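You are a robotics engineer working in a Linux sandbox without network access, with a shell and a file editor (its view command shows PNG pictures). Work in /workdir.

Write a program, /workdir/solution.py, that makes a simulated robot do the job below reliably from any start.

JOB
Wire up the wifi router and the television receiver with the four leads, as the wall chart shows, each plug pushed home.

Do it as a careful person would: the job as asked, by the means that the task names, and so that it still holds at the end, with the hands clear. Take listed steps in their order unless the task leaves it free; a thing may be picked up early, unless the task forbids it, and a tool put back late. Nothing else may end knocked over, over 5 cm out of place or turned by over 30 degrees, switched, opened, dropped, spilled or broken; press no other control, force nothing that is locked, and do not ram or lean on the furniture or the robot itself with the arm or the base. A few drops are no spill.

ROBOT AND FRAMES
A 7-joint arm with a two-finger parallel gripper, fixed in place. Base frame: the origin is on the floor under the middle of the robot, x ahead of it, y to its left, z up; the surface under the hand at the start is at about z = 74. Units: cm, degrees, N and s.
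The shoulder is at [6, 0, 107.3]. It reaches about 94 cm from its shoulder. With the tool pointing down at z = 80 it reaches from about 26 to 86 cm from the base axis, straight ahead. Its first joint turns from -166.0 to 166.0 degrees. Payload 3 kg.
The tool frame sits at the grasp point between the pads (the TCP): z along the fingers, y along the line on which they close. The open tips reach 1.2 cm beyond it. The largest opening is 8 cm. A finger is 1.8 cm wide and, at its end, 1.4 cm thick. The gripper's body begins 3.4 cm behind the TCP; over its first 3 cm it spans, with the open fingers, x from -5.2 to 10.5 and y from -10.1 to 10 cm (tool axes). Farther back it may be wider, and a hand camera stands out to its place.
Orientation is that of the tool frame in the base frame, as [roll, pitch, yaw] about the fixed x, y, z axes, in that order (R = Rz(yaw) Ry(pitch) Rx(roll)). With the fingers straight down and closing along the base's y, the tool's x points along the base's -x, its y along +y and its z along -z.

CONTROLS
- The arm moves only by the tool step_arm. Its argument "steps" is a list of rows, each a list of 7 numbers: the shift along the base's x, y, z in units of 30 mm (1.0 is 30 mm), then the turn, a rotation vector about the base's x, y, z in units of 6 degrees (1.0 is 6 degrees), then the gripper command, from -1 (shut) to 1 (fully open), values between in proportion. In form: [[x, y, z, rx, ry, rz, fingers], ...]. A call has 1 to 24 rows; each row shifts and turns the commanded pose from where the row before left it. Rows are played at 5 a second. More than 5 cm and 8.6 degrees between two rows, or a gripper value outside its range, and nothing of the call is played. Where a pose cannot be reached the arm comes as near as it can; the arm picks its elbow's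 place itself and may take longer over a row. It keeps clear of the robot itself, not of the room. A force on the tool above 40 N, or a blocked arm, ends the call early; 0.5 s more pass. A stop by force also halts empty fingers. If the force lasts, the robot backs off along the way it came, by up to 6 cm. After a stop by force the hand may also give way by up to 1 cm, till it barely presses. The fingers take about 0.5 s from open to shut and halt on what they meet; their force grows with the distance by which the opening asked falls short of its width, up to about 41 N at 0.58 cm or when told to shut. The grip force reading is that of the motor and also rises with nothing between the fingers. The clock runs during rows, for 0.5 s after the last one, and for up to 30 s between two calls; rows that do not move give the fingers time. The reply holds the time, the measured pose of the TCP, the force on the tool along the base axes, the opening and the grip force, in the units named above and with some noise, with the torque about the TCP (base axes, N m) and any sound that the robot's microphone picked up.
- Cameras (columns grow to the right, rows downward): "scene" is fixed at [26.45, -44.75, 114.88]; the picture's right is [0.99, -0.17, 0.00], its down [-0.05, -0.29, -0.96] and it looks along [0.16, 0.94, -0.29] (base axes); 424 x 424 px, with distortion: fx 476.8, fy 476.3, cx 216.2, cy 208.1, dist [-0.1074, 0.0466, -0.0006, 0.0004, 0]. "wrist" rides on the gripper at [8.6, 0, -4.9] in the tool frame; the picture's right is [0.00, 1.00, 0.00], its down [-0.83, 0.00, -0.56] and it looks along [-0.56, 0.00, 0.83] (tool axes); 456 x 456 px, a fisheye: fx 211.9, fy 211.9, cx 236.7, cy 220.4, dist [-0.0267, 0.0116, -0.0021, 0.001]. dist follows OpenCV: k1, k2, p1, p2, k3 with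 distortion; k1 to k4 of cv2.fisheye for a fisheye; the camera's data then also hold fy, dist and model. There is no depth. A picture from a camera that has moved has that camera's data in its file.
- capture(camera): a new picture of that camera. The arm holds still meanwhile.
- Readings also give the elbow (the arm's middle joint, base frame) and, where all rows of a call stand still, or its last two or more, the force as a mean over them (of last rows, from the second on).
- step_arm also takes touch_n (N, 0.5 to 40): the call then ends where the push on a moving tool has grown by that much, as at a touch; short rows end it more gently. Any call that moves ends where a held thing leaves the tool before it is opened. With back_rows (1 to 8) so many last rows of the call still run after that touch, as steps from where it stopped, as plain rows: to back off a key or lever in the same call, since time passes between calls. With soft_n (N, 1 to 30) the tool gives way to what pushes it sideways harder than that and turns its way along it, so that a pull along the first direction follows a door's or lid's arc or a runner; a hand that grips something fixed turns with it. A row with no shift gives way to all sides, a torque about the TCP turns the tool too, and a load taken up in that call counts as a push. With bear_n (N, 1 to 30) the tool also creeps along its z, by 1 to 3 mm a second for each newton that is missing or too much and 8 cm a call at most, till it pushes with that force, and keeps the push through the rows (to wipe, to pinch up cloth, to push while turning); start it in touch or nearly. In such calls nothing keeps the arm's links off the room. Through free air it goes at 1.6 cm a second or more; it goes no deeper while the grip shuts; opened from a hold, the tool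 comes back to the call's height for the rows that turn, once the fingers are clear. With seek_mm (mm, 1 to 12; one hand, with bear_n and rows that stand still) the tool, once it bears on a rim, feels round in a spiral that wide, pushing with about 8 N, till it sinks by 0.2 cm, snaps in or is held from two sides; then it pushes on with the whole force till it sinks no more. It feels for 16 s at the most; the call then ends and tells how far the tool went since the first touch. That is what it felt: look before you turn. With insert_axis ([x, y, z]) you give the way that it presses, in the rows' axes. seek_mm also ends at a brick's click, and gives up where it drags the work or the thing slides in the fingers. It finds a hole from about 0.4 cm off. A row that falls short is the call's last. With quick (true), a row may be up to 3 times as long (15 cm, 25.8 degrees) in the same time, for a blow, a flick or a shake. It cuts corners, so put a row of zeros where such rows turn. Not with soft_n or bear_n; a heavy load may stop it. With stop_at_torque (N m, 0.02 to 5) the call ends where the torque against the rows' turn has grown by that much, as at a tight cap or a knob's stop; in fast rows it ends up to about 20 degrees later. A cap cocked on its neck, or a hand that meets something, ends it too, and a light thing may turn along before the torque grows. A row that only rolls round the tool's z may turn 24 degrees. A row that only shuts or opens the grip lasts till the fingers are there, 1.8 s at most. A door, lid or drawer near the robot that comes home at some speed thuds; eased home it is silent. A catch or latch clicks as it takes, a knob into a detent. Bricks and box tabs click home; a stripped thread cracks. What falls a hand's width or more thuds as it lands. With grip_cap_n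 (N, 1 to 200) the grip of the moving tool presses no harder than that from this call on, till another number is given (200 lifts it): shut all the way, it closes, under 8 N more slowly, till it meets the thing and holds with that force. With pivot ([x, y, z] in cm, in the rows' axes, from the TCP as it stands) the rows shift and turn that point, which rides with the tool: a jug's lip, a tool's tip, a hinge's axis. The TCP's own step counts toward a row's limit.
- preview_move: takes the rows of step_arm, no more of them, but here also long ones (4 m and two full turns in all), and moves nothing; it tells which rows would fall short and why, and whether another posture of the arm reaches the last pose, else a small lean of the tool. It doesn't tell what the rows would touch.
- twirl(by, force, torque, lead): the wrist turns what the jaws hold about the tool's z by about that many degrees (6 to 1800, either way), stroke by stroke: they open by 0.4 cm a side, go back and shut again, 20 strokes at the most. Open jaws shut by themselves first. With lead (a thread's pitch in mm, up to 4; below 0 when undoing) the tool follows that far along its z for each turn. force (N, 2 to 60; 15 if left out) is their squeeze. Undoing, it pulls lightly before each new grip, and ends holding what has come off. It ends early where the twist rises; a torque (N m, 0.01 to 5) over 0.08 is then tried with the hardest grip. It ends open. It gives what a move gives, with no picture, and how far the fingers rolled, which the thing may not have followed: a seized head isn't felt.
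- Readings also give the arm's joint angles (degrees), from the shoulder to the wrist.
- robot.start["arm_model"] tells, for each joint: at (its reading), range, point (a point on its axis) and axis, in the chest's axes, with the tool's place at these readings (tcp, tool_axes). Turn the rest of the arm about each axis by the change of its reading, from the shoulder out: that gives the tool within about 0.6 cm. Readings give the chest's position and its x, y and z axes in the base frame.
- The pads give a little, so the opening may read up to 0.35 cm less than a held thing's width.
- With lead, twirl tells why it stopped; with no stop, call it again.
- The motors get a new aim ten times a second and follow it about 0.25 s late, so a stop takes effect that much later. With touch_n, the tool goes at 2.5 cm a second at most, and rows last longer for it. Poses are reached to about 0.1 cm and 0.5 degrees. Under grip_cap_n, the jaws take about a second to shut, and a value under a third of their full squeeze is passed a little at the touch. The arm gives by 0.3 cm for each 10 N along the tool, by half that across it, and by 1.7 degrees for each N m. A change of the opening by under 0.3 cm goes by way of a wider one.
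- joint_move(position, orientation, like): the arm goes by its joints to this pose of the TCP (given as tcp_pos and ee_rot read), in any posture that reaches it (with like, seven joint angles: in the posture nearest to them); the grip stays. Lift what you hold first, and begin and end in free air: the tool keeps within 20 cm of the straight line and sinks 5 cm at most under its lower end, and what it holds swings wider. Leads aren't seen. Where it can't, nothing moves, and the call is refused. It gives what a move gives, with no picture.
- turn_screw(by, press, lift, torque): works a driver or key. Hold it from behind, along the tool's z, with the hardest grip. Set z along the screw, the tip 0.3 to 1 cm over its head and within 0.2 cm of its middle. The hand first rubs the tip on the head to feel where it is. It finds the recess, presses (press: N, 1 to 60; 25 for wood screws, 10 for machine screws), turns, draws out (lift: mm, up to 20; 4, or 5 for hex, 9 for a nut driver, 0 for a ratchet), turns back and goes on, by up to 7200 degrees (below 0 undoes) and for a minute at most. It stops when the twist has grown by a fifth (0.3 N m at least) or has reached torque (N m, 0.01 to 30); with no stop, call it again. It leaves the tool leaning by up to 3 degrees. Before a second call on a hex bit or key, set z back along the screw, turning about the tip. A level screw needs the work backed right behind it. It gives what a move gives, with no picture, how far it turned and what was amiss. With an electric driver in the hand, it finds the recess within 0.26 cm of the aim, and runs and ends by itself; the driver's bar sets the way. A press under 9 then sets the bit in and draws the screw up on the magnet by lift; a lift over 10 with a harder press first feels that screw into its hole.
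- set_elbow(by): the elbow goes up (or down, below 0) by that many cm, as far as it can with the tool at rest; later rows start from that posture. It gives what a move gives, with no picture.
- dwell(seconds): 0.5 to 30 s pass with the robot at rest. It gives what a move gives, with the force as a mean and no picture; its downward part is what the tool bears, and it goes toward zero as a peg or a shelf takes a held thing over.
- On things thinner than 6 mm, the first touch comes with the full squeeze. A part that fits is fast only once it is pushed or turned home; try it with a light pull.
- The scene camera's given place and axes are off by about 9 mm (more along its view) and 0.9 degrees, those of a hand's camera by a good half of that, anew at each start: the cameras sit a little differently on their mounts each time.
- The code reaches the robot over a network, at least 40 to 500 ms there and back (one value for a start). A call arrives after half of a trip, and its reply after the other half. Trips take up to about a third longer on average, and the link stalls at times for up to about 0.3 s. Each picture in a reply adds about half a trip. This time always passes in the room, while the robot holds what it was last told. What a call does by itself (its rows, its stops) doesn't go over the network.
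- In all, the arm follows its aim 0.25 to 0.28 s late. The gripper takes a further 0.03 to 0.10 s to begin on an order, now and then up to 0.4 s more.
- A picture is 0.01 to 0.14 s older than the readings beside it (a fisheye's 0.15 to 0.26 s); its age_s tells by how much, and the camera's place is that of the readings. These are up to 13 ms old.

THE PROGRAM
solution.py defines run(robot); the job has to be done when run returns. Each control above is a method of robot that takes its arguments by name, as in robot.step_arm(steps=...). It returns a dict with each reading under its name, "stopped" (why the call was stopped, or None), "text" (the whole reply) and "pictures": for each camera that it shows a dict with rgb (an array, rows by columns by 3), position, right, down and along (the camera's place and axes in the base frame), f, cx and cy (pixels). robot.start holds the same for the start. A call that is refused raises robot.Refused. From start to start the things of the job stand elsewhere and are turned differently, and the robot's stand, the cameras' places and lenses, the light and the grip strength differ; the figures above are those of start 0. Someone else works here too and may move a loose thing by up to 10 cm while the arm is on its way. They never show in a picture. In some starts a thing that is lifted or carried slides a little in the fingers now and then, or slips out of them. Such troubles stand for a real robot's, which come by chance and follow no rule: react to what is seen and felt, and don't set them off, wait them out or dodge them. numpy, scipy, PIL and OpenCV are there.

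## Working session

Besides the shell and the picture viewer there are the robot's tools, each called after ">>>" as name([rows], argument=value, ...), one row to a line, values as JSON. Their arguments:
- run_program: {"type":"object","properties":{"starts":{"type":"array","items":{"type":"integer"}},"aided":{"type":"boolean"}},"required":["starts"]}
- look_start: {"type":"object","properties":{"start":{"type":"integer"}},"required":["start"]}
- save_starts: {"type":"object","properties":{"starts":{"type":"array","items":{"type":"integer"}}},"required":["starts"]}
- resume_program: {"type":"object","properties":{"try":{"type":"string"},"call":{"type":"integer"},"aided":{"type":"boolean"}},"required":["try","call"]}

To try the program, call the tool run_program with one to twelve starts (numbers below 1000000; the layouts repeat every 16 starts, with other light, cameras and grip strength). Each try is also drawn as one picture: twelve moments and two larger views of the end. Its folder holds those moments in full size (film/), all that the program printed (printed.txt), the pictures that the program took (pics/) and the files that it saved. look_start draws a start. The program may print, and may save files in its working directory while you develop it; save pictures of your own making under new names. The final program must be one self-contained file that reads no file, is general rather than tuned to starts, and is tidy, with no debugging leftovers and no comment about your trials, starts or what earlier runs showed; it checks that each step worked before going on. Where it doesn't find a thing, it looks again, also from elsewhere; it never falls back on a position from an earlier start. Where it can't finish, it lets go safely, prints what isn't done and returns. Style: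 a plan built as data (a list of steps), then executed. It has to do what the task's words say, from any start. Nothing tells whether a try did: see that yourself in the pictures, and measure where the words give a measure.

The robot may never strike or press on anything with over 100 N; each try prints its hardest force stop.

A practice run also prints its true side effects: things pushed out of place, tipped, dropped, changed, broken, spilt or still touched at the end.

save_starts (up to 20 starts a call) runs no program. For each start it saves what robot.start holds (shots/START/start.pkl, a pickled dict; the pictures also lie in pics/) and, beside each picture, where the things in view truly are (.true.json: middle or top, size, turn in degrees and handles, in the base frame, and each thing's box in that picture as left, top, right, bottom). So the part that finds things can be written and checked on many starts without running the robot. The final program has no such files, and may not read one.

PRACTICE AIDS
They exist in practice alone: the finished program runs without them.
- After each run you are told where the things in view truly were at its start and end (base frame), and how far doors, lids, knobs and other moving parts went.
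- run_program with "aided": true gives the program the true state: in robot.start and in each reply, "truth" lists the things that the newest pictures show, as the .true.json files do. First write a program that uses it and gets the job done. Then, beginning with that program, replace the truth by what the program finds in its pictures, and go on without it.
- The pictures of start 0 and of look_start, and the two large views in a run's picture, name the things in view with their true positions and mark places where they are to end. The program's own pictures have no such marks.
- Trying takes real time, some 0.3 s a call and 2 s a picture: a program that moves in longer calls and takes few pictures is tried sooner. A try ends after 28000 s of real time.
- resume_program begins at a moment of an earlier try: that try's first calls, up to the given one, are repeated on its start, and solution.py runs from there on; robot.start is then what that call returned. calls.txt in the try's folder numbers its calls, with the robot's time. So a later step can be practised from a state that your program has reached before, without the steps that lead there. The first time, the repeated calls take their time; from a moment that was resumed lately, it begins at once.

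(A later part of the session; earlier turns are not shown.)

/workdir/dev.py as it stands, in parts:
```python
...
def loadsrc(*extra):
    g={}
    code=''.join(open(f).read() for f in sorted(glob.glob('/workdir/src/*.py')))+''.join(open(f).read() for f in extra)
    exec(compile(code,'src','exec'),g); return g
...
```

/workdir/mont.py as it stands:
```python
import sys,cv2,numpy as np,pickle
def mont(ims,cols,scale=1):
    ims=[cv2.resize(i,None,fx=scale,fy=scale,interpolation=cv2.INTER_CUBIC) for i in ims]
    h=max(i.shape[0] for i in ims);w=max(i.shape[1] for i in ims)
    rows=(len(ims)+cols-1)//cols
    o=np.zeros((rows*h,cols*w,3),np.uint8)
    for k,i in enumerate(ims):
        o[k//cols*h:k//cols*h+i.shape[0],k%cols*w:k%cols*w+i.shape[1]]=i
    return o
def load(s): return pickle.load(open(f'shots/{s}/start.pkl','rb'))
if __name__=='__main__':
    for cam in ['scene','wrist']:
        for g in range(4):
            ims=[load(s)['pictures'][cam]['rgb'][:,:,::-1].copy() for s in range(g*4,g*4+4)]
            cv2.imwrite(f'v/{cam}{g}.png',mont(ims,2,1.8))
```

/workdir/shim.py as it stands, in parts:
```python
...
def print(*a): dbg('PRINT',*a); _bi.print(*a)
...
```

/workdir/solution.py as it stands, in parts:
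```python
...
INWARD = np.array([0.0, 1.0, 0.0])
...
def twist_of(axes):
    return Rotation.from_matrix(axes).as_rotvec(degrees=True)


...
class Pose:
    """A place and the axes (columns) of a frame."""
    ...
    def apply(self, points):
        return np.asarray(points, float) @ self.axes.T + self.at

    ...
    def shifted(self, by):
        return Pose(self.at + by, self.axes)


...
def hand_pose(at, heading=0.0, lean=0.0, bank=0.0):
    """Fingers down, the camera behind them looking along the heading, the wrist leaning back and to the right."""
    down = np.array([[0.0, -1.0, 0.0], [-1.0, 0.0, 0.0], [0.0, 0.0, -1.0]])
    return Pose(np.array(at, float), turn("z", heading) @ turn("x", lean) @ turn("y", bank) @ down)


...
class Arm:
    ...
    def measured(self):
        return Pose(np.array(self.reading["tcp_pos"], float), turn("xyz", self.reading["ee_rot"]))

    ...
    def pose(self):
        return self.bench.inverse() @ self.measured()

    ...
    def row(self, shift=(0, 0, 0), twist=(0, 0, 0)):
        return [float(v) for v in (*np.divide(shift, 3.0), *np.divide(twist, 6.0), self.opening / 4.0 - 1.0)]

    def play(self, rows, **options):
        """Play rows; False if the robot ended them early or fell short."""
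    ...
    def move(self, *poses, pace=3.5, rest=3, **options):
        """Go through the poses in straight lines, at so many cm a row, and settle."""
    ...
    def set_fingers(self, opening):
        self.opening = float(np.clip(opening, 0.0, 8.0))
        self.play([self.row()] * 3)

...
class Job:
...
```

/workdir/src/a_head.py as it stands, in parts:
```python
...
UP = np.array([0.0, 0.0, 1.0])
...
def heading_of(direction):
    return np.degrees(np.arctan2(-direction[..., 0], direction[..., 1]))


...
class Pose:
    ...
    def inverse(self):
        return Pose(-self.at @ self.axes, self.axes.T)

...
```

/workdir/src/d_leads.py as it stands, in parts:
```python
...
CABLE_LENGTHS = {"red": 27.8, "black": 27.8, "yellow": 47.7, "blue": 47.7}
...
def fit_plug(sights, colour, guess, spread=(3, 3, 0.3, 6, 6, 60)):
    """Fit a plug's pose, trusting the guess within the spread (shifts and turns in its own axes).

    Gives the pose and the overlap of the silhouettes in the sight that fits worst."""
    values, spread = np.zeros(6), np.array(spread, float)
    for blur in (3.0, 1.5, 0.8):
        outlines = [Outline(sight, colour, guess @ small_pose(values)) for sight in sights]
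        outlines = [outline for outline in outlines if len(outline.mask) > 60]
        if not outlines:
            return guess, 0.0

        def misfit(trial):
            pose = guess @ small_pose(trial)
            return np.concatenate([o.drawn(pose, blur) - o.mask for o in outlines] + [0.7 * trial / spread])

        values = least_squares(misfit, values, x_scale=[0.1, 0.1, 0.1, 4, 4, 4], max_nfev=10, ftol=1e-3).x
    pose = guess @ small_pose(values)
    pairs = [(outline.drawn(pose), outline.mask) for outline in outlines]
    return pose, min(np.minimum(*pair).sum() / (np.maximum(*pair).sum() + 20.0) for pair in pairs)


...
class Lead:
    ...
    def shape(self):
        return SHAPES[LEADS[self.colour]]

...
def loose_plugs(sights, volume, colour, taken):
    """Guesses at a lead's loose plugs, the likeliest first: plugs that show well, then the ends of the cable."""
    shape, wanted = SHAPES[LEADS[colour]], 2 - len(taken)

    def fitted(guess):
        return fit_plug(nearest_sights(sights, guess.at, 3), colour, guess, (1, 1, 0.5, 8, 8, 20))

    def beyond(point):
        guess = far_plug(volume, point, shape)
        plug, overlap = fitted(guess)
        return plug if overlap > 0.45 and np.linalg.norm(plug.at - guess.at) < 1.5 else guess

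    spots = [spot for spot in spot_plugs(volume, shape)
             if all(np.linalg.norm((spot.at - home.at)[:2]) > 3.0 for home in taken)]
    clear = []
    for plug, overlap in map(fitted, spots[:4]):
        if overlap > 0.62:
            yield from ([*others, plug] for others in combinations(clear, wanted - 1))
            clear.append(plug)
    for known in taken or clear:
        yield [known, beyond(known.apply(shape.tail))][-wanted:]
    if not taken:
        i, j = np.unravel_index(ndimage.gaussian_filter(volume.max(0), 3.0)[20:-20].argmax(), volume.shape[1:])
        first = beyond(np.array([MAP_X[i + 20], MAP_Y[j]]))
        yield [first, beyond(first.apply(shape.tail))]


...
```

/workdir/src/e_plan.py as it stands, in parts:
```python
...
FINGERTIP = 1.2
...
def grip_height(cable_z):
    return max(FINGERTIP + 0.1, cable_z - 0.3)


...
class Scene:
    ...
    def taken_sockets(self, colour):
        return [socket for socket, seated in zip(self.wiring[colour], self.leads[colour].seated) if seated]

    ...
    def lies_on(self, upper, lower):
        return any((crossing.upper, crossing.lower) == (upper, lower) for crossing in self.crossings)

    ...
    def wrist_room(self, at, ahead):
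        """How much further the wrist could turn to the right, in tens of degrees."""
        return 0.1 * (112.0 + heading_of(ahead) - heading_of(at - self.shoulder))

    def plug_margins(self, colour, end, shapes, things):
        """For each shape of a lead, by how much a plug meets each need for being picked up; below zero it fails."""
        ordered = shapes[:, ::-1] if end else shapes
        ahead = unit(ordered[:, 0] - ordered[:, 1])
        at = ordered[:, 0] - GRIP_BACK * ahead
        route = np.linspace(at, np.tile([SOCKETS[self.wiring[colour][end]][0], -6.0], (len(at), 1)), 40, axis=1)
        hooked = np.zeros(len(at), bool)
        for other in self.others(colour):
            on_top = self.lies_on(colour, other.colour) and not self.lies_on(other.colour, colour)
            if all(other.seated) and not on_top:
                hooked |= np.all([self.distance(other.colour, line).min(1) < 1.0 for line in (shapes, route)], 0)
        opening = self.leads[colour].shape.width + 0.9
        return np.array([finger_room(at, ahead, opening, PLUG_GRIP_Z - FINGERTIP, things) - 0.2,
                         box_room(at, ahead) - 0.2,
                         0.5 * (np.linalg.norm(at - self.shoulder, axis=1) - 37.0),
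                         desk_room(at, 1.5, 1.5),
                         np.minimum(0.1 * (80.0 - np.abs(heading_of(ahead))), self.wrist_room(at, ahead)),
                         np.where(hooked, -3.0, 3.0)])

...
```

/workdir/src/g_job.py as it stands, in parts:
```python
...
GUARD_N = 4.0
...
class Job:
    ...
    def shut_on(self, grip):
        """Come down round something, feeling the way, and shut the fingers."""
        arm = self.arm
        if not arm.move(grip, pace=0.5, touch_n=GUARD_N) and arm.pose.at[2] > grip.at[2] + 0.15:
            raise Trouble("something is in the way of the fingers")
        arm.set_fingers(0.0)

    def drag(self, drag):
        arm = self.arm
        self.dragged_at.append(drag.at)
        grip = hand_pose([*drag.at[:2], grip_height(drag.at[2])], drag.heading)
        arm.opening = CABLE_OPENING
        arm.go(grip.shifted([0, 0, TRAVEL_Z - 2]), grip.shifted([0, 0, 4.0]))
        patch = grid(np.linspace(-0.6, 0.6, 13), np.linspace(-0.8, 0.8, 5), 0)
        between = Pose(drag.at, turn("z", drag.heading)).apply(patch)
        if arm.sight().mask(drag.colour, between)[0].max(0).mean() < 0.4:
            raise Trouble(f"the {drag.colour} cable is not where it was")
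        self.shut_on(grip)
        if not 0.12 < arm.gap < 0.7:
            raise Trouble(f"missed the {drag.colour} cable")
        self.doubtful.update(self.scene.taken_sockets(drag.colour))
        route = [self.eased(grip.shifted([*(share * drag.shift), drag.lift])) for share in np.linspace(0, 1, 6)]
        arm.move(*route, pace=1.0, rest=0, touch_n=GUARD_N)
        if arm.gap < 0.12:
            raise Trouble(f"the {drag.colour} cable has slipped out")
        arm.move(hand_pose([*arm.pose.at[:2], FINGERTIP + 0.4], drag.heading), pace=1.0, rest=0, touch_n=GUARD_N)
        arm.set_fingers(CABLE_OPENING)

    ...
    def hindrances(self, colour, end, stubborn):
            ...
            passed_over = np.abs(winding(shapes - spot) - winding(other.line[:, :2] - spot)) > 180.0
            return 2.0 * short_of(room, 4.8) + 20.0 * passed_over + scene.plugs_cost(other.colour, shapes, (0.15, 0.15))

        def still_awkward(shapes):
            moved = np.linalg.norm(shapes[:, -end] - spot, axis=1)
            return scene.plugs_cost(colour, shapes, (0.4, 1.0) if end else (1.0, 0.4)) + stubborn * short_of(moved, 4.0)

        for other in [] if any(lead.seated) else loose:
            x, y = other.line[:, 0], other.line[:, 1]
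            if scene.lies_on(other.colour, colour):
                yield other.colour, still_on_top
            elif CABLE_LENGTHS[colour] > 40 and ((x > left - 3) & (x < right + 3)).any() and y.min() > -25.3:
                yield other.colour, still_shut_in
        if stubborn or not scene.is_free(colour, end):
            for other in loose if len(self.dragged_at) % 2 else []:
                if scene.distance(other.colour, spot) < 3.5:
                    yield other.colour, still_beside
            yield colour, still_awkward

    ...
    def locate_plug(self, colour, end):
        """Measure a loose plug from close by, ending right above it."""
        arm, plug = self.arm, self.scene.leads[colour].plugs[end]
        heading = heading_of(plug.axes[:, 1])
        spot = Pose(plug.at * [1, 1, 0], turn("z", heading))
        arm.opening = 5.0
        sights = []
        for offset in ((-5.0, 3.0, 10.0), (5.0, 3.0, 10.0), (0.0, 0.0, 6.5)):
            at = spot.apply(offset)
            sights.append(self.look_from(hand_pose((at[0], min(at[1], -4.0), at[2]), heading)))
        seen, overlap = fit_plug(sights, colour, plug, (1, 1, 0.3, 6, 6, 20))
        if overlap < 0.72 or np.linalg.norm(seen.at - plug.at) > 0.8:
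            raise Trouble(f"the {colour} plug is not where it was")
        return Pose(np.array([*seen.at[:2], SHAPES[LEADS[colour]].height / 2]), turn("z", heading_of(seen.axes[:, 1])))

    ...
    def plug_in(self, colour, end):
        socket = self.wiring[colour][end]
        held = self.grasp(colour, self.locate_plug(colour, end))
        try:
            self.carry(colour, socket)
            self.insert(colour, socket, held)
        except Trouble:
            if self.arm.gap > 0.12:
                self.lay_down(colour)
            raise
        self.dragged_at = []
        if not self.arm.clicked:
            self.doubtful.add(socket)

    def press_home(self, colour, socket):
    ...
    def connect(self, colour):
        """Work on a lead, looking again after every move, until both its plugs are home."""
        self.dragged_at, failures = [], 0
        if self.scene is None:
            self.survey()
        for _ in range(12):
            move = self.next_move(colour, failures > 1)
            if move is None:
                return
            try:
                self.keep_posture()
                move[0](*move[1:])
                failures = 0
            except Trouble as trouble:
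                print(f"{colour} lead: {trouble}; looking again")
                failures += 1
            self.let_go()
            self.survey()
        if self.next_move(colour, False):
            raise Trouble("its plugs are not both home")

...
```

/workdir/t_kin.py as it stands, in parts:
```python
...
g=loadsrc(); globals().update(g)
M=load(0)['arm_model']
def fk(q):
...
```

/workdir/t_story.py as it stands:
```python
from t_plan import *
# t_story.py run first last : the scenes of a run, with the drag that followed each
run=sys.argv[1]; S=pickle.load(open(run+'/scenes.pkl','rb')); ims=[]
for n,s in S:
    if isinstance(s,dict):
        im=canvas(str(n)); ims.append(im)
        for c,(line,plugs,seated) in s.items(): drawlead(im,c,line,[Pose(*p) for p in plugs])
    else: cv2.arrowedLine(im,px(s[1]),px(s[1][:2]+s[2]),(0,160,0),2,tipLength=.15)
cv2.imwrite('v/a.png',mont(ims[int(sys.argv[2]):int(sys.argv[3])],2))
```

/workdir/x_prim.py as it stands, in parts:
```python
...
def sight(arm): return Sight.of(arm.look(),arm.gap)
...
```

View /workdir/v/a.png

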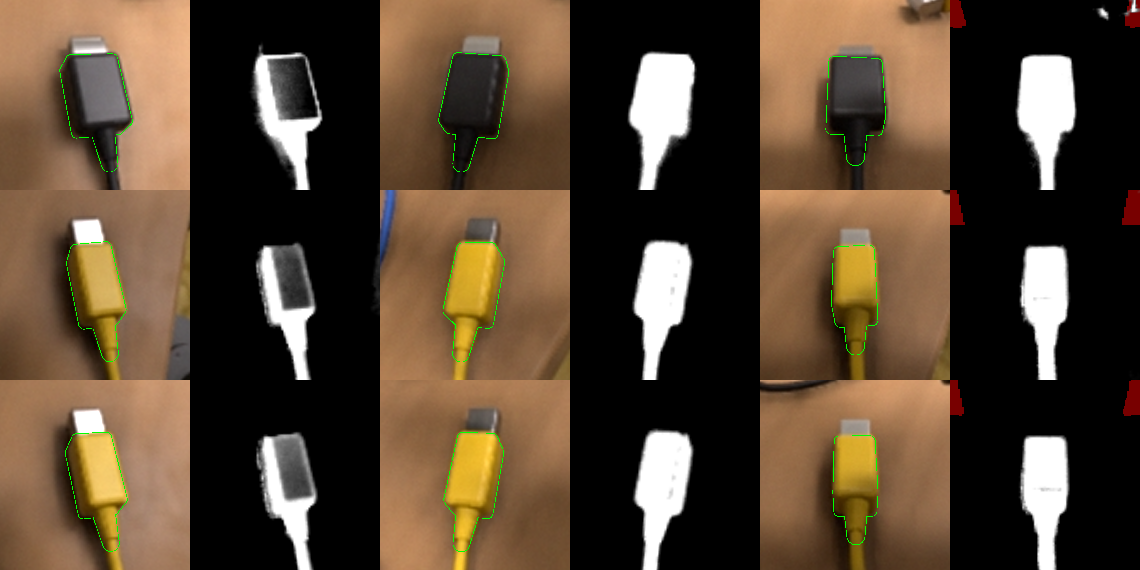

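```bash
cd /workdir && cat > t_calls.py <<'E'
import pickle,sys,numpy as np
from dev import loadsrc
g=loadsrc(); run=sys.argv[1]; L=pickle.load(open(run+'/rec.pkl','rb')); B=g['Pose'](*pickle.load(open(run+'/cal.pkl','rb'))[0])
for i in range(int(sys.argv[2]),int(sys.argv[3])+1):
    n,k,r=L[i]
    if n=='capture': continue
    p=B.inverse()@g['Pose'](np.array(r['tcp_pos'],float),g['turn']('xyz',r['ee_rot']))
    print(i,len(k.get('steps',[])),{a:b for a,b in k.items() if a not in('steps','insert_axis')},p.at.round(2),g['twist_of'](p.axes@g['hand_pose']((0,0,0)).axes.T).round(1),'F',(np.array(r['force'])@B.axes).round(1),'T',(np.array(r['ft_torque'])@B.axes).round(2),r['finger_gap'],str(r['stopped'])[:200])
E
python t_calls.py runs/015_start50 295 301; echo; python t_calls.py runs/015_start33 97 106; echo; python t_calls.py runs/015_start75 162 169;  echo; python t_calls.py runs/015_start75 132 138
cat > t_low.py <<'E'
import pickle,sys,glob,numpy as np
from dev import loadsrc
g=loadsrc(); out=[]
for run in sorted(glob.glob('runs/01[35]_start*/rec.pkl')):
    run=run[:-8]; L=pickle.load(open(run+'/rec.pkl','rb')); B=g['Pose'](*pickle.load(open(run+'/cal.pkl','rb'))[0])
    for i,(n,k,r) in enumerate(L[:-1]):
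        if n=='step_arm' and k.get('touch_n') and 1.2<r['finger_gap']<1.7 and abs(k['steps'][0][6]+0.625)<.01 and r['tcp_pos'][2]<75.9:
            out.append((r['tcp_pos'][2],r['force'][2],bool(r['stopped']),L[i+1][2]['finger_gap'],L[i+1][2]['force'][2],round(B.at[2],2)))
for o in sorted(out): print(o,end=' ')
E
python t_low.py
```

```text
295 22 {} [ 22.17 -25.51   5.26] [ 0.3 -0.3 85.2] F [-0.4  0.7 -0.1] T [ 0.01 -0.01  0.06] 1.49 None
297 11 {'touch_n': 4.0} [ 22.12 -25.34   1.31] [ 0.   0.2 85.2] F [-1.   0.3  0.3] T [ 0.01 -0.02 -0.02] 1.49 stopped in row 10: the force on the tool passed its limit at 40 N (the readings are from after the stop); the commanded pose is now the measured one
298 3 {} [ 22.12 -25.33   1.3 ] [ 0.   0.2 85.2] F [-0.7 -0.3  0.1] T [-0.01 -0.01 -0.02] 0.3 None
299 15 {'touch_n': 4.0} [ 27.23 -28.48   5.27] [-0.5  1.  85.3] F [-0.8 -1.6  0. ] T [-0.04 -0.    0.  ] 0.3 None
300 4 {'touch_n': 4.0} [ 27.24 -28.48   1.57] [ 0.1  0.1 85.3] F [ 0.5  0.6 -0.3] T [ 0.01 -0.01  0.  ] 0.3 None
301 3 {} [ 27.24 -28.5    1.54] [ 0.1  0.1 85.3] F [0.5 1.1 0.3] T [-0.01 -0.03  0.  ] 1.49 None

97 4 {} [22.72 -8.21  5.56] [  4.5  -1.4 -28.9] F [ 0.5  0.5 -0.3] T [-0.01  0.   -0.02] 3.02 None
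98 11 {'touch_n': 4.0} [22.72 -8.05  1.55] [  5.1  -1.2 -28.9] F [-0.1  0.1 -0.7] T [0.   0.03 0.  ] 3.02 None
99 3 {} [22.73 -8.06  1.55] [  5.1  -1.2 -28.9] F [ 0.4 -0.   0. ] T [ 0.01  0.01 -0.01] 1.97 None
100 14 {'touch_n': 4.0} [20.95 -7.53  6.97] [ 4.8  0.1 -0.3] F [ 0.2 -0.4  0.4] T [0.01 0.04 0.01] 1.97 None
101 5 {'touch_n': 4.0} [20.99 -4.39  4.55] [ 5.  -0.1 -0. ] F [ 0.3 -0.1  0.4] T [-0.   -0.01  0.01] 1.97 None
102 6 {'touch_n': 4.0} [20.99 -3.32  4.54] [ 5.  -0.1 -0. ] F [ 0.7  0.6 -0.4] T [0.   0.01 0.04] 1.97 None
103 5 {'touch_n': 2.5} [21.02 -2.35  4.33] [ 4.8 -0.  -0.1] F [-0.6 -0.3 -3.3] T [-0.07 -0.03  0.  ] 1.97 stopped in row 5: the force on the tool changed by as much as was asked; the commanded pose now lies on the row's line, as far along as the tool got
104 2 {'bear_n': 18.0, 'seek_mm': 4} [21.04 -1.55  4.37] [4.8 0.  0.2] F [-0.8 -1.1 -0.5] T [-0.11 -0.01 -0.02] 1.97 stopped in row 2: it sank and bears again, or is held from two sides; the commanded pose is now the measured one
105 3 {} [21.05 -1.54  4.31] [4.8 0.  0.2] F [-0.4 -0.6 -0.8] T [ 0.03 -0.01  0.02] 2.89 None
106 4 {} [21.08 -4.99 11.84] [4.9 0.  0.2] F [ 0.2 -0.8 -0.5] T [ 0.01 -0.01  0.01] 2.89 None

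162 3 {} [  7.21 -12.3    1.68] [ 4.9  2.1 43.4] F [-0.6 -0.   0.1] T [-0.01  0.02 -0.03] 2.03 None
163 16 {'touch_n': 4.0} [10.07 -7.47  7.08] [5.  0.  0.1] F [0.6 1.  0.3] T [-0.    0.03 -0.03] 2.03 None
164 4 {'touch_n': 4.0} [10.06 -4.47  4.57] [5.  0.  0.1] F [-0.1 -0.4  0.3] T [-0.01 -0.04  0.04] 2.03 None
165 6 {'touch_n': 4.0} [10.01 -3.34  4.57] [5.  0.  0.1] F [ 0.4 -0.1 -0.4] T [-0.05  0.01  0.01] 2.0 None
166 5 {'touch_n': 2.5} [10.08 -2.52  4.48] [4.9 0.  0.1] F [-0.6 -1.2 -1.3] T [-0.05 -0.02  0.02] 2.0 stopped in row 5: the force on the tool changed by as much as was asked; the commanded pose now lies on the row's line, as far along as the tool got
167 2 {'bear_n': 18.0, 'seek_mm': 4} [10.11 -1.74  4.55] [4.  0.3 0.1] F [-0.3 -2.  -1.2] T [-0.12  0.06  0.  ] 2.0 stopped in row 2: it sank and bears again, or is held from two sides; the commanded pose is now the measured one
168 3 {} [10.11 -1.74  4.56] [4.  0.3 0.1] F [ 0.4 -0.8  0.6] T [-0.03  0.01  0.02] 2.9 None
169 4 {} [10.04 -4.97 11.93] [4.1 0.3 0.2] F [-0.2 -0.5 -0.2] T [0. 0. 0.] 2.9 None

132 3 {} [ 20.41 -18.84   1.55] [  5.1  -1.4 -31.5] F [-0.2 -0.2  0.5] T [-0.    0.01  0.04] 2.01 None
133 21 {'touch_n': 4.0} [21.01 -7.55  6.96] [ 4.9 -0.  -0.4] F [-0.2 -0.1 -1.1] T [-0.03 -0.   -0.02] 2.01 None
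134 5 {'touch_n': 4.0} [20.97 -4.43  4.54] [4.9 0.  0.1] F [-0.6 -0.1 -0.1] T [ 0.   -0.03 -0.01] 2.01 None
135 6 {'touch_n': 4.0} [21.05 -3.28  4.63] [4.9 0.  0.1] F [ 0.4  0.6 -0.9] T [-0.01 -0.04  0.  ] 2.01 None
136 5 {'touch_n': 2.5} [21.01 -2.28  4.5 ] [4.9 0.  0.1] F [0.6 1.6 0.4] T [ 0.01 -0.02 -0.01] 2.01 stopped in row 5: the force on the tool changed by as much as was asked; the commanded pose now lies on the row's line, as far along as the tool got
137 2 {'bear_n': 18.0, 'seek_mm': 4} [21.04 -1.56  4.51] [ 4.1  0.2 -0.1] F [-0.4 -1.1  0.2] T [0.05 0.02 0.  ] 2.01 stopped in row 2: it sank and bears again, or is held from two sides; the commanded pose is now the measured one
138 3 {} [21.04 -1.55  4.51] [ 4.1  0.2 -0.1] F [ 0.3 -0.4 -0.4] T [ 0.01 -0.01  0.01] 2.9 None
(75.21, 0.3, False, 0.32, -0.6, np.float64(74.03)) (75.22, 0.1, True, 0.33, -0.1, np.float64(73.98)) (75.23, -0.4, True, 0.29, 0.6, np.float64(74.01)) (75.23, -0.2, False, 0.32, 1.6, np.float64(73.96)) (75.23, 0.1, True, 0.33, 0.1, np.float64(74.01)) (75.23, 0.7, False, 0.29, 1.5, np.float64(74.02)) (75.23, 1.0, False, 0.26, 0.5, np.float64(73.98)) (75.24, -0.2, False, 0.27, 0.3, np.float64(73.98)) (75.24, -0.1, False, 0.32, 0.3, np.float64(73.99)) (75.24, 0.2, True, 0.3, 0.0, np.float64(74.03)) (75.24, 0.4, False, 0.32, -0.2, np.float64(73.98)) (75.24, 0.7, True, 0.3, 0.1, np.float64(74.0)) (75.25, -0.3, False, 0.31, -0.1, np.float64(73.98)) (75.25, -0.2, False, 0.32, 0.3, np.float64(73.96)) (75.25, 0.0, False, 0.31, -0.3, np.float64(73.99)) (75.25, 0.9, False, 0.23, 0.1, np.float64(73.98)) (75.25, 0.9, False, 0.33, -0.3, np.float64(74.01)) (75.25, 1.1, False, 0.34, 0.0, np.float64(73.96)) (75.26, -1.2, False, 0.29, 0.1, np.float64(74.03)) (75.26, -0.3, False, 0.31, 0.6, np.float64(74.02)) (75.26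, 0.3, False, 0.24, -0.5, np.float64(74.0)) (75.27, -0.4, False, 0.28, -0.1, np.float64(74.03)) (75.27, 0.0, False, 0.32, 0.2, np.float64(73.99)) (75.27, 0.3, True, 0.3, 0.1, np.float64(73.96)) (75.27, 0.6, False, 0.32, -0.1, np.float64(74.03)) (75.27, 0.6, False, 0.32, 0.8, np.float64(74.03)) (75.27, 1.4, False, 0.29, -0.4, np.float64(74.01)) (75.28, -0.3, False, 0.27, 0.5, np.float64(74.02)) (75.28, -0.1, False, 0.3, -0.8, np.float64(74.01)) (75.29, 0.2, False, 0.29, 0.3, np.float64(74.0)) (75.29, 1.2, False, 0.29, 0.4, np.float64(74.03)) (75.3, 0.0, False, 0.32, -0.2, np.float64(74.02)) (75.31, -0.5, False, 0.26, 1.0, np.float64(73.98)) (75.31, -0.4, False, 0.26, 0.3, np.float64(74.0)) (75.31, -0.2, False, 0.33, -0.5, np.float64(74.03)) (75.31, 0.0, False, 0.33, 0.3, np.float64(74.03)) (75.31, 0.2, False, 0.3, 1.0, np.float64(74.03)) (75.31, 0.3, False, 0.3, 0.4, np.float64(74.0)) (75.32, -0.6, False, 0.3, 0.6, np.float64(74.03)) (75.32, -0.5, False, 0.29, 0.3, np.float64(74.05)) (75.32, -0.4, False, 0.31, -0.8, np.float64(74.03)) (75.32, -0.3, False, 0.29, 0.7, np.float64(73.98)) (75.32, -0.3, False, 0.34, 0.0, np.float64(74.03)) (75.32, 0.3, False, 0.32, 0.3, np.float64(73.98)) (75.32, 0.7, False, 0.33, 0.3, np.float64(74.05)) (75.32, 0.8, False, 0.31, 0.4, np.float64(73.98)) (75.32, 1.0, False, 0.34, 0.2, np.float64(74.05)) (75.33, -0.7, False, 0.28, 0.1, np.float64(73.98)) (75.33, -0.2, False, 0.29, 0.4, np.float64(74.03)) (75.33, -0.2, False, 0.32, 0.0, np.float64(74.04)) (75.33, -0.1, False, 0.35, -0.2, np.float64(74.05)) (75.33, 0.0, False, 0.33, -0.8, np.float64(74.03)) (75.34, -0.8, False, 0.29, -0.6, np.float64(74.01)) (75.34, -0.6, False, 0.34, 0.8, np.float64(74.01)) (75.34, -0.2, False, 0.29, 0.2, np.float64(74.0)) (75.34, 0.7, False, 0.33, 0.0, np.float64(74.01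)) (75.35, -0.5, False, 0.33, 0.8, np.float64(74.04)) (75.35, -0.1, False, 0.3, 0.0, np.float64(73.98)) (75.35, -0.1, False, 0.33, 0.3, np.float64(74.03)) (75.35, 0.0, False, 0.33, 1.1, np.float64(74.03)) (75.35, 0.4, False, 0.37, 0.2, np.float64(74.04)) (75.36, -0.5, False, 0.31, 0.4, np.float64(74.03)) (75.36, -0.3, False, 0.26, -0.2, np.float64(74.03)) (75.36, -0.2, False, 0.36, 0.3, np.float64(73.98)) (75.36, 0.0, False, 0.31, 0.2, np.float64(74.03)) (75.36, 0.1, False, 0.31, 0.1, np.float64(74.03)) (75.36, 0.3, False, 0.31, 0.3, np.float64(74.05)) (75.37, -0.1, False, 0.31, 0.0, np.float64(74.03)) (75.37, 0.1, False, 0.4, -0.1, np.float64(74.04)) (75.38, -0.7, False, 0.32, -0.6, np.float64(74.03)) (75.38, -0.7, False, 0.36, -0.2, np.float64(73.98)) (75.39, -0.4, False, 0.31, 0.1, np.float64(74.01)) (75.39, -0.3, False, 0.34, -0.2, np.float64(74.01)) (75.39, 0.0, False, 0.27, -0.1, np.float64(74.02)) (75.39, 0.4, False, 0.38, 0.1, np.float64(74.05)) (75.4, -0.1, False, 0.3, -0.8, np.float64(74.03)) (75.41, -0.2, False, 0.31, 0.0, np.float64(73.99)) (75.42, -0.5, False, 0.34, 3.2, np.float64(74.03)) (75.42, 0.2, False, 0.28, -0.2, np.float64(73.98)) (75.43, -0.2, False, 0.3, 0.1, np.float64(74.03)) (75.44, 0.2, False, 0.34, 0.0, np.float64(74.01)) (75.45, 0.7, False, 0.37, 0.6, np.float64(74.02)) (75.46, -0.3, False, 0.32, 0.2, np.float64(74.03)) (75.46, 0.6, False, 0.36, -0.8, np.float64(74.01)) (75.47, -0.2, False, 0.38, -0.2, np.float64(74.07)) (75.83, 0.7, False, 0.34, 0.1, np.float64(74.03)) 
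```

```bash
cd /workdir && cat > mkexp.py <<'E'
import pickle,sys,glob
(b,s)=pickle.load(open(sys.argv[1]+'/cal.pkl','rb'))
code=''.join(open(f).read() for f in sorted(glob.glob('src/*.py')))+f'''
BENCH=Pose(np.array({b[0].tolist()}),np.array({b[1].tolist()})); SEAT=Pose(np.array({s[0].tolist()}),np.array({s[1].tolist()}))
'''+open(sys.argv[2]).read()
open('solution.py','w').write(code)
E
cat > x_level.py <<'E'
def run(robot):
    job=Job(robot); arm=job.arm; arm.bench,arm.seat=BENCH,SEAT; arm.opening=0.0
    def show(tag):
        r=robot.capture(camera='wrist'); p=arm.pose
        t=min((t for t in r['truth'] if 'plug' in t['name']),key=lambda t:np.linalg.norm(BENCH.inverse().apply(t['centre'])-p.at))
        print(tag,'plug',BENCH.inverse().apply(t['centre']).round(2),t.get('yaw'),t.get('tilt'),'hand',p.at.round(2),twist_of(p.axes@hand_pose((0,0,0)).axes.T).round(1),'F',(np.array(arm.reading['force'])@BENCH.axes).round(1),'T',(np.array(arm.reading['ft_torque'])@BENCH.axes).round(2),[l for l in arm.reading['text'].split('\n') if l.startswith(('heard','stopped'))])
    y=BENCH.axes[:,1]; axis=[float(v) for v in y]
    show('held')
    arm.set_fingers(2.9); show('open')
    arm.set_fingers(0); show('regrip')
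    arm.play([arm.row(0.1*y)]*4+[arm.row()]*5,soft_n=1.0); arm.aim=arm.measured(); show('soft push')
    arm.move(arm.pose.shifted(-0.1*INWARD)); arm.set_fingers(2.9); show('open')
    arm.aim=arm.measured(); arm.set_fingers(0)
    arm.play([arm.row()]*2,bear_n=28.0,seek_mm=2,insert_axis=axis,grip_cap_n=200); arm.aim=arm.measured(); show('hard seek')
    arm.set_fingers(2.9); show('open')
    arm.opening=0.0; arm.play([arm.row()]*8,grip_cap_n=8); show('light grip')
    arm.move(arm.pose.shifted(0.4*INWARD),pace=0.1); show('slid')
    arm.set_fingers(2.9); show('open')
E
python mkexp.py runs/015_start33 x_level.py
```

```text
(no output)
```

>>> resume_program(try="015_start33", call=104, aided=true)

```text
start 33: the program ran to its end; ended at 239 s after 21 calls; force stops 0; side effects: none; picture: runs/016_start33/film.png
truly, at the start (base frame, cm): yellow lead middle [52.1, 13.1, 74.3]; yellow plug middle [48.7, 30.5, 74.7], turned -36.0 degrees; yellow plug middle [69.8, 15.3, 74.7], turned -36.0 degrees; blue lead middle [28.1, 27.5, 73.3]; blue plug middle [20.5, 43.6, 74.7], turned -22.0 degrees; blue plug middle [44.6, 33.8, 74.7], turned -22.0 degrees; red lead middle [28.8, 37.4, 74.3]; red plug middle [28.5, 47.6, 74.6], turned -31.0 degrees; red plug middle [38.0, 42.0, 74.6], turned -31.0 degrees; black lead middle [58.5, 17.9, 74.3]; black plug middle [57.1, 28.0, 74.6], turned -25.0 degrees; black plug middle [67.1, 23.4, 74.6], turned -25.0 degrees
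truly, at the end (base frame, cm): yellow lead middle [52.1, 13.1, 74.3]; yellow plug middle [48.7, 30.5, 74.7], turned -36.0 degrees; yellow plug middle [69.8, 15.3, 74.7], turned -36.0 degrees; blue lead middle [28.1, 27.5, 73.3]; blue plug middle [20.5, 43.6, 74.7], turned -22.0 degrees; blue plug middle [44.6, 33.8, 74.7], turned -22.0 degrees; red lead middle [28.8, 37.4, 74.3]; red plug middle [28.5, 47.6, 74.6], turned -31.0 degrees; red plug middle [38.0, 42.0, 74.6], turned -31.0 degrees; black lead middle [56.6, 26.6, 76.2]; black plug middle [58.8, 36.5, 77.6], turned -45.0 degrees; black plug middle [66.5, 28.7, 77.5], turned -45.0 degrees
held plug [21.   -1.55  3.39] -45.0 96 hand [21.03 -1.57  4.37] [4.8 0.  0.2] F [-0.4 -0.9 -0.9] T [-0.11  0.01 -0.05] ['heard: snap', 'stopped in row 2: it sank and bears again, or is held from two sides; the commanded pose is now the measured one']
open plug [21.   -1.55  3.39] -45.0 96 hand [21.03 -1.57  4.37] [4.8 0.  0.2] F [ 0.1 -0.5 -0.5] T [0.   0.   0.04] []
regrip plug [21.   -1.55  3.39] -45.0 96 hand [21.03 -1.57  4.37] [4.8 0.  0.2] F [0.2 0.1 0.4] T [ 0.04 -0.01  0.  ] []
soft push plug [21.07 -1.48  3.39] -45.0 96 hand [21.04 -1.58  4.36] [5.2 0.  0.4] F [1.3 0.5 0. ] T [-0.13 -0.03 -0.06] []
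open plug [21.   -1.55  3.39] -45.0 96 hand [21.02 -1.66  4.35] [5.4 0.  0.4] F [ 0.4 -0.1 -0.3] T [0.04 0.01 0.03] []
hard seek plug [21.   -1.55  3.39] -45.0 95 hand [21.04 -1.65  4.36] [5.  1.2 0. ] F [ 3.  -7.2  1.7] T [-0.04 -0.08  0.  ] []
open plug [21.   -1.55  3.39] -45.0 94 hand [21.04 -1.65  4.36] [4.9 1.1 0. ] F [ 0.5 -0.6 -0.3] T [0.01 0.02 0.02] []
light grip plug [21.   -1.55  3.39] -45.0 94 hand [21.04 -1.65  4.36] [4.9 1.1 0. ] F [-0.4 -0.8  0. ] T [ 0.02 -0.01  0.02] []
slid plug [21.   -1.55  3.39] -45.0 94 hand [21.02 -1.43  4.29] [ 4.8 -0.3  0.1] F [  2.3 -11.4   2.3] T [-0.08 -0.01 -0.07] []
open plug [21.   -1.55  3.49] -45.0 94 hand [21.01 -1.42  4.29] [ 4.8 -0.3  0.1] F [-0.1 -0.4 -0.3] T [-0.04 -0.01 -0.01] []
```

```bash
cd /workdir && python - <<'E'
import pickle
s=pickle.load(open('shots/0/start.pkl','rb')); print(s['arm_model']['range'])
def sub(f,a,b):
    s=open(f).read(); assert s.count(a)==1,(f,a,s.count(a)); open(f,'w').write(s.replace(a,b))
G,P,D='src/g_job.py','src/e_plan.py','src/d_leads.py'
# glare
sub(D,"Gives the pose and the overlap of the silhouettes in the sight that fits worst.","Gives the pose and the overlap of the silhouettes in each sight.")
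sub(D,"            return guess, 0.0\n","            return guess, [0.0]\n")
sub(D,"return pose, min(np.minimum(*pair).sum() / (np.maximum(*pair).sum() + 20.0) for pair in pairs)","return pose, [np.minimum(*pair).sum() / (np.maximum(*pair).sum() + 20.0) for pair in pairs]")
sub(D,"""        plug, overlap = fitted(guess)
        return plug if overlap > 0.45""","""        plug, overlaps = fitted(guess)
        return plug if min(overlaps) > 0.45""")
sub(D,"""    for plug, overlap in map(fitted, spots[:4]):
        if overlap > 0.62:""","""    for plug, overlaps in map(fitted, spots[:4]):
        if min(overlaps) > 0.62:""")
sub(G,"""        seen, overlap = fit_plug(sights, colour, plug, (1, 1, 0.3, 6, 6, 20))
        if overlap < 0.72 or np.linalg.norm(seen.at - plug.at) > 0.8:""","""        seen, overlaps = fit_plug(sights, colour, plug, (1, 1, 0.3, 6, 6, 20))
        if np.median(overlaps) < 0.72 or min(overlaps) < 0.35 or np.linalg.norm(seen.at - plug.at) > 0.8:""")
sub(G,'''"""Measure a loose plug from close by, ending right above it."""''','''"""Measure a loose plug from close by, ending right above it; glare may spoil one of the pictures."""''')
# headings
sub(P,"""                         np.minimum(0.1 * (80.0 - np.abs(heading_of(ahead))), self.wrist_room(at, ahead)),
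""","""                         np.minimum(facing, self.wrist_room(at, ahead)),
""")
sub(P,"""        opening = self.leads[colour].shape.width + 0.9
""","""        opening = self.leads[colour].shape.width + 0.9
        facing = np.interp(np.abs(heading_of(ahead)), (0, 75, 115, 180), (8.0, 0.5, 0.0, -6.0))
""")
# shut in only by wholly loose leads
sub(G,"""            x, y = other.line[:, 0], other.line[:, 1]
            if scene.lies_on(other.colour, colour):
                yield other.colour, still_on_top
            elif CABLE_LENGTHS[colour] > 40 and ((x > left - 3) & (x < right + 3)).any() and y.min() > -25.3:
""","""            x, y = other.line[:, 0], other.line[:, 1]
            in_loop = ((x > left - 3) & (x < right + 3)).any() and y.min() > -25.3
            if scene.lies_on(other.colour, colour):
                yield other.colour, still_on_top
            elif CABLE_LENGTHS[colour] > 40 and in_loop and not any(other.seated):
""")
# doubts
sub(G,"self.doubtful.update(self.scene.taken_sockets(drag.colour))","self.doubtful.update(self.wiring[drag.colour])")
sub(G,"""        if not self.arm.clicked:
            self.doubtful.add(socket)
""","""        self.doubtful = self.doubtful - {socket} if self.arm.clicked else self.doubtful | {socket}
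""")
sub(G,"for _ in range(12):","for _ in range(16):")
# gentler descent
sub(P,"return max(FINGERTIP + 0.1, cable_z - 0.3)","return max(FINGERTIP + 0.17, cable_z - 0.3)")
sub(G,"""        if not arm.move(grip, pace=0.5, touch_n=GUARD_N) and arm.pose.at[2] > grip.at[2] + 0.15:
""","""        down = (arm.move(grip.shifted(0.6 * UP), pace=0.5, rest=0, touch_n=GUARD_N)
                and arm.move(grip, pace=0.12, touch_n=GUARD_N))
        if not down and arm.pose.at[2] > grip.at[2] + 0.15:
""")
E
sed -n '/^def find_lead/,/^    return None/p' src/d_leads.py; python t_calls.py runs/015_start91 656 663; python t_story.py runs/015_start91 14 32
```

```text
[[-164.0, 164.0], [-99.0, 99.0], [-164.0, 164.0], [6.0, 174.0], [-164.0, 164.0], [-33.0, 179.0], [-209.0, 119.0]]
def find_lead(sights, volume, colour, sockets):
    """The lead of a colour, or None where no two plugs are joined by a cable of the right length."""
    shape = SHAPES[LEADS[colour]]
    homes = [seated_pose(colour, socket) for socket in sockets]
    seated = tuple(is_seated(volume, home, shape) for home in homes)
    taken = [home for home, there in zip(homes, seated) if there]
    for loose in [[]] if all(seated) else loose_plugs(sights, volume, colour, taken):
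        plugs = [home if there else loose.pop() for home, there in zip(homes, seated)]
        cable, shown = trace_cable(volume, *(plug.apply(shape.tail) for plug in plugs))
        if shown > 0.6 and abs(len(cable) * STEP / CABLE_LENGTHS[colour] - 1) < 0.15:
            line = resample(np.vstack([plugs[0].at, plugs[0].apply(shape.tail), cable[2:-2],
                                       plugs[1].apply(shape.tail), plugs[1].at]), STEP)
            bends = winding(np.diff(line[::3], axis=0))
            way = -1 if not taken and bends + 3.0 * (line[-1, 0] - line[0, 0]) < 0 else 1
            return Lead(colour, tuple(plugs[::way]), seated, line[::way])
    return None
656 19 {'touch_n': 4.0} [ 10.09 -11.7    5.26] [  0.    0.1 -27.8] F [-0.2 -1.1  1.2] T [-0.01 -0.03  0.02] 0.3 None
657 4 {'touch_n': 4.0} [ 10.03 -11.68   1.47] [  0.    0.1 -27.8] F [-0.1 -0.3  0.9] T [-0.02 -0.02  0.01] 0.3 None
658 3 {} [ 10.03 -11.68   1.49] [  0.1   0.1 -27.8] F [-0.3 -1.6 -0.3] T [ 0.01 -0.01 -0.01] 1.51 None
659 4 {} [ 10.01 -11.67  11.89] [  0.    0.  -27.8] F [-0.1 -0.1 -2.4] T [-0.01 -0.02 -0.04] 1.51 None
660 2 {} [ 10.03 -11.65  11.89] [  0.    0.  -27.8] F [ 0.2  0.1 -1. ] T [-0.05 -0.02  0.  ] 1.51 None
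661 11 {} [ 36.   -19.04  15.93] [-10.    0.1  -0.2] F [-0.6 -0.5 -0.8] T [-0.01 -0.02 -0.01] 7.97 None
663 9 {} [23.88 -5.01 16.88] [-0.1  0.  -0.1] F [-0.4  0.4 -0.3] T [ 0.02 -0.01 -0.01] 7.97 None
```

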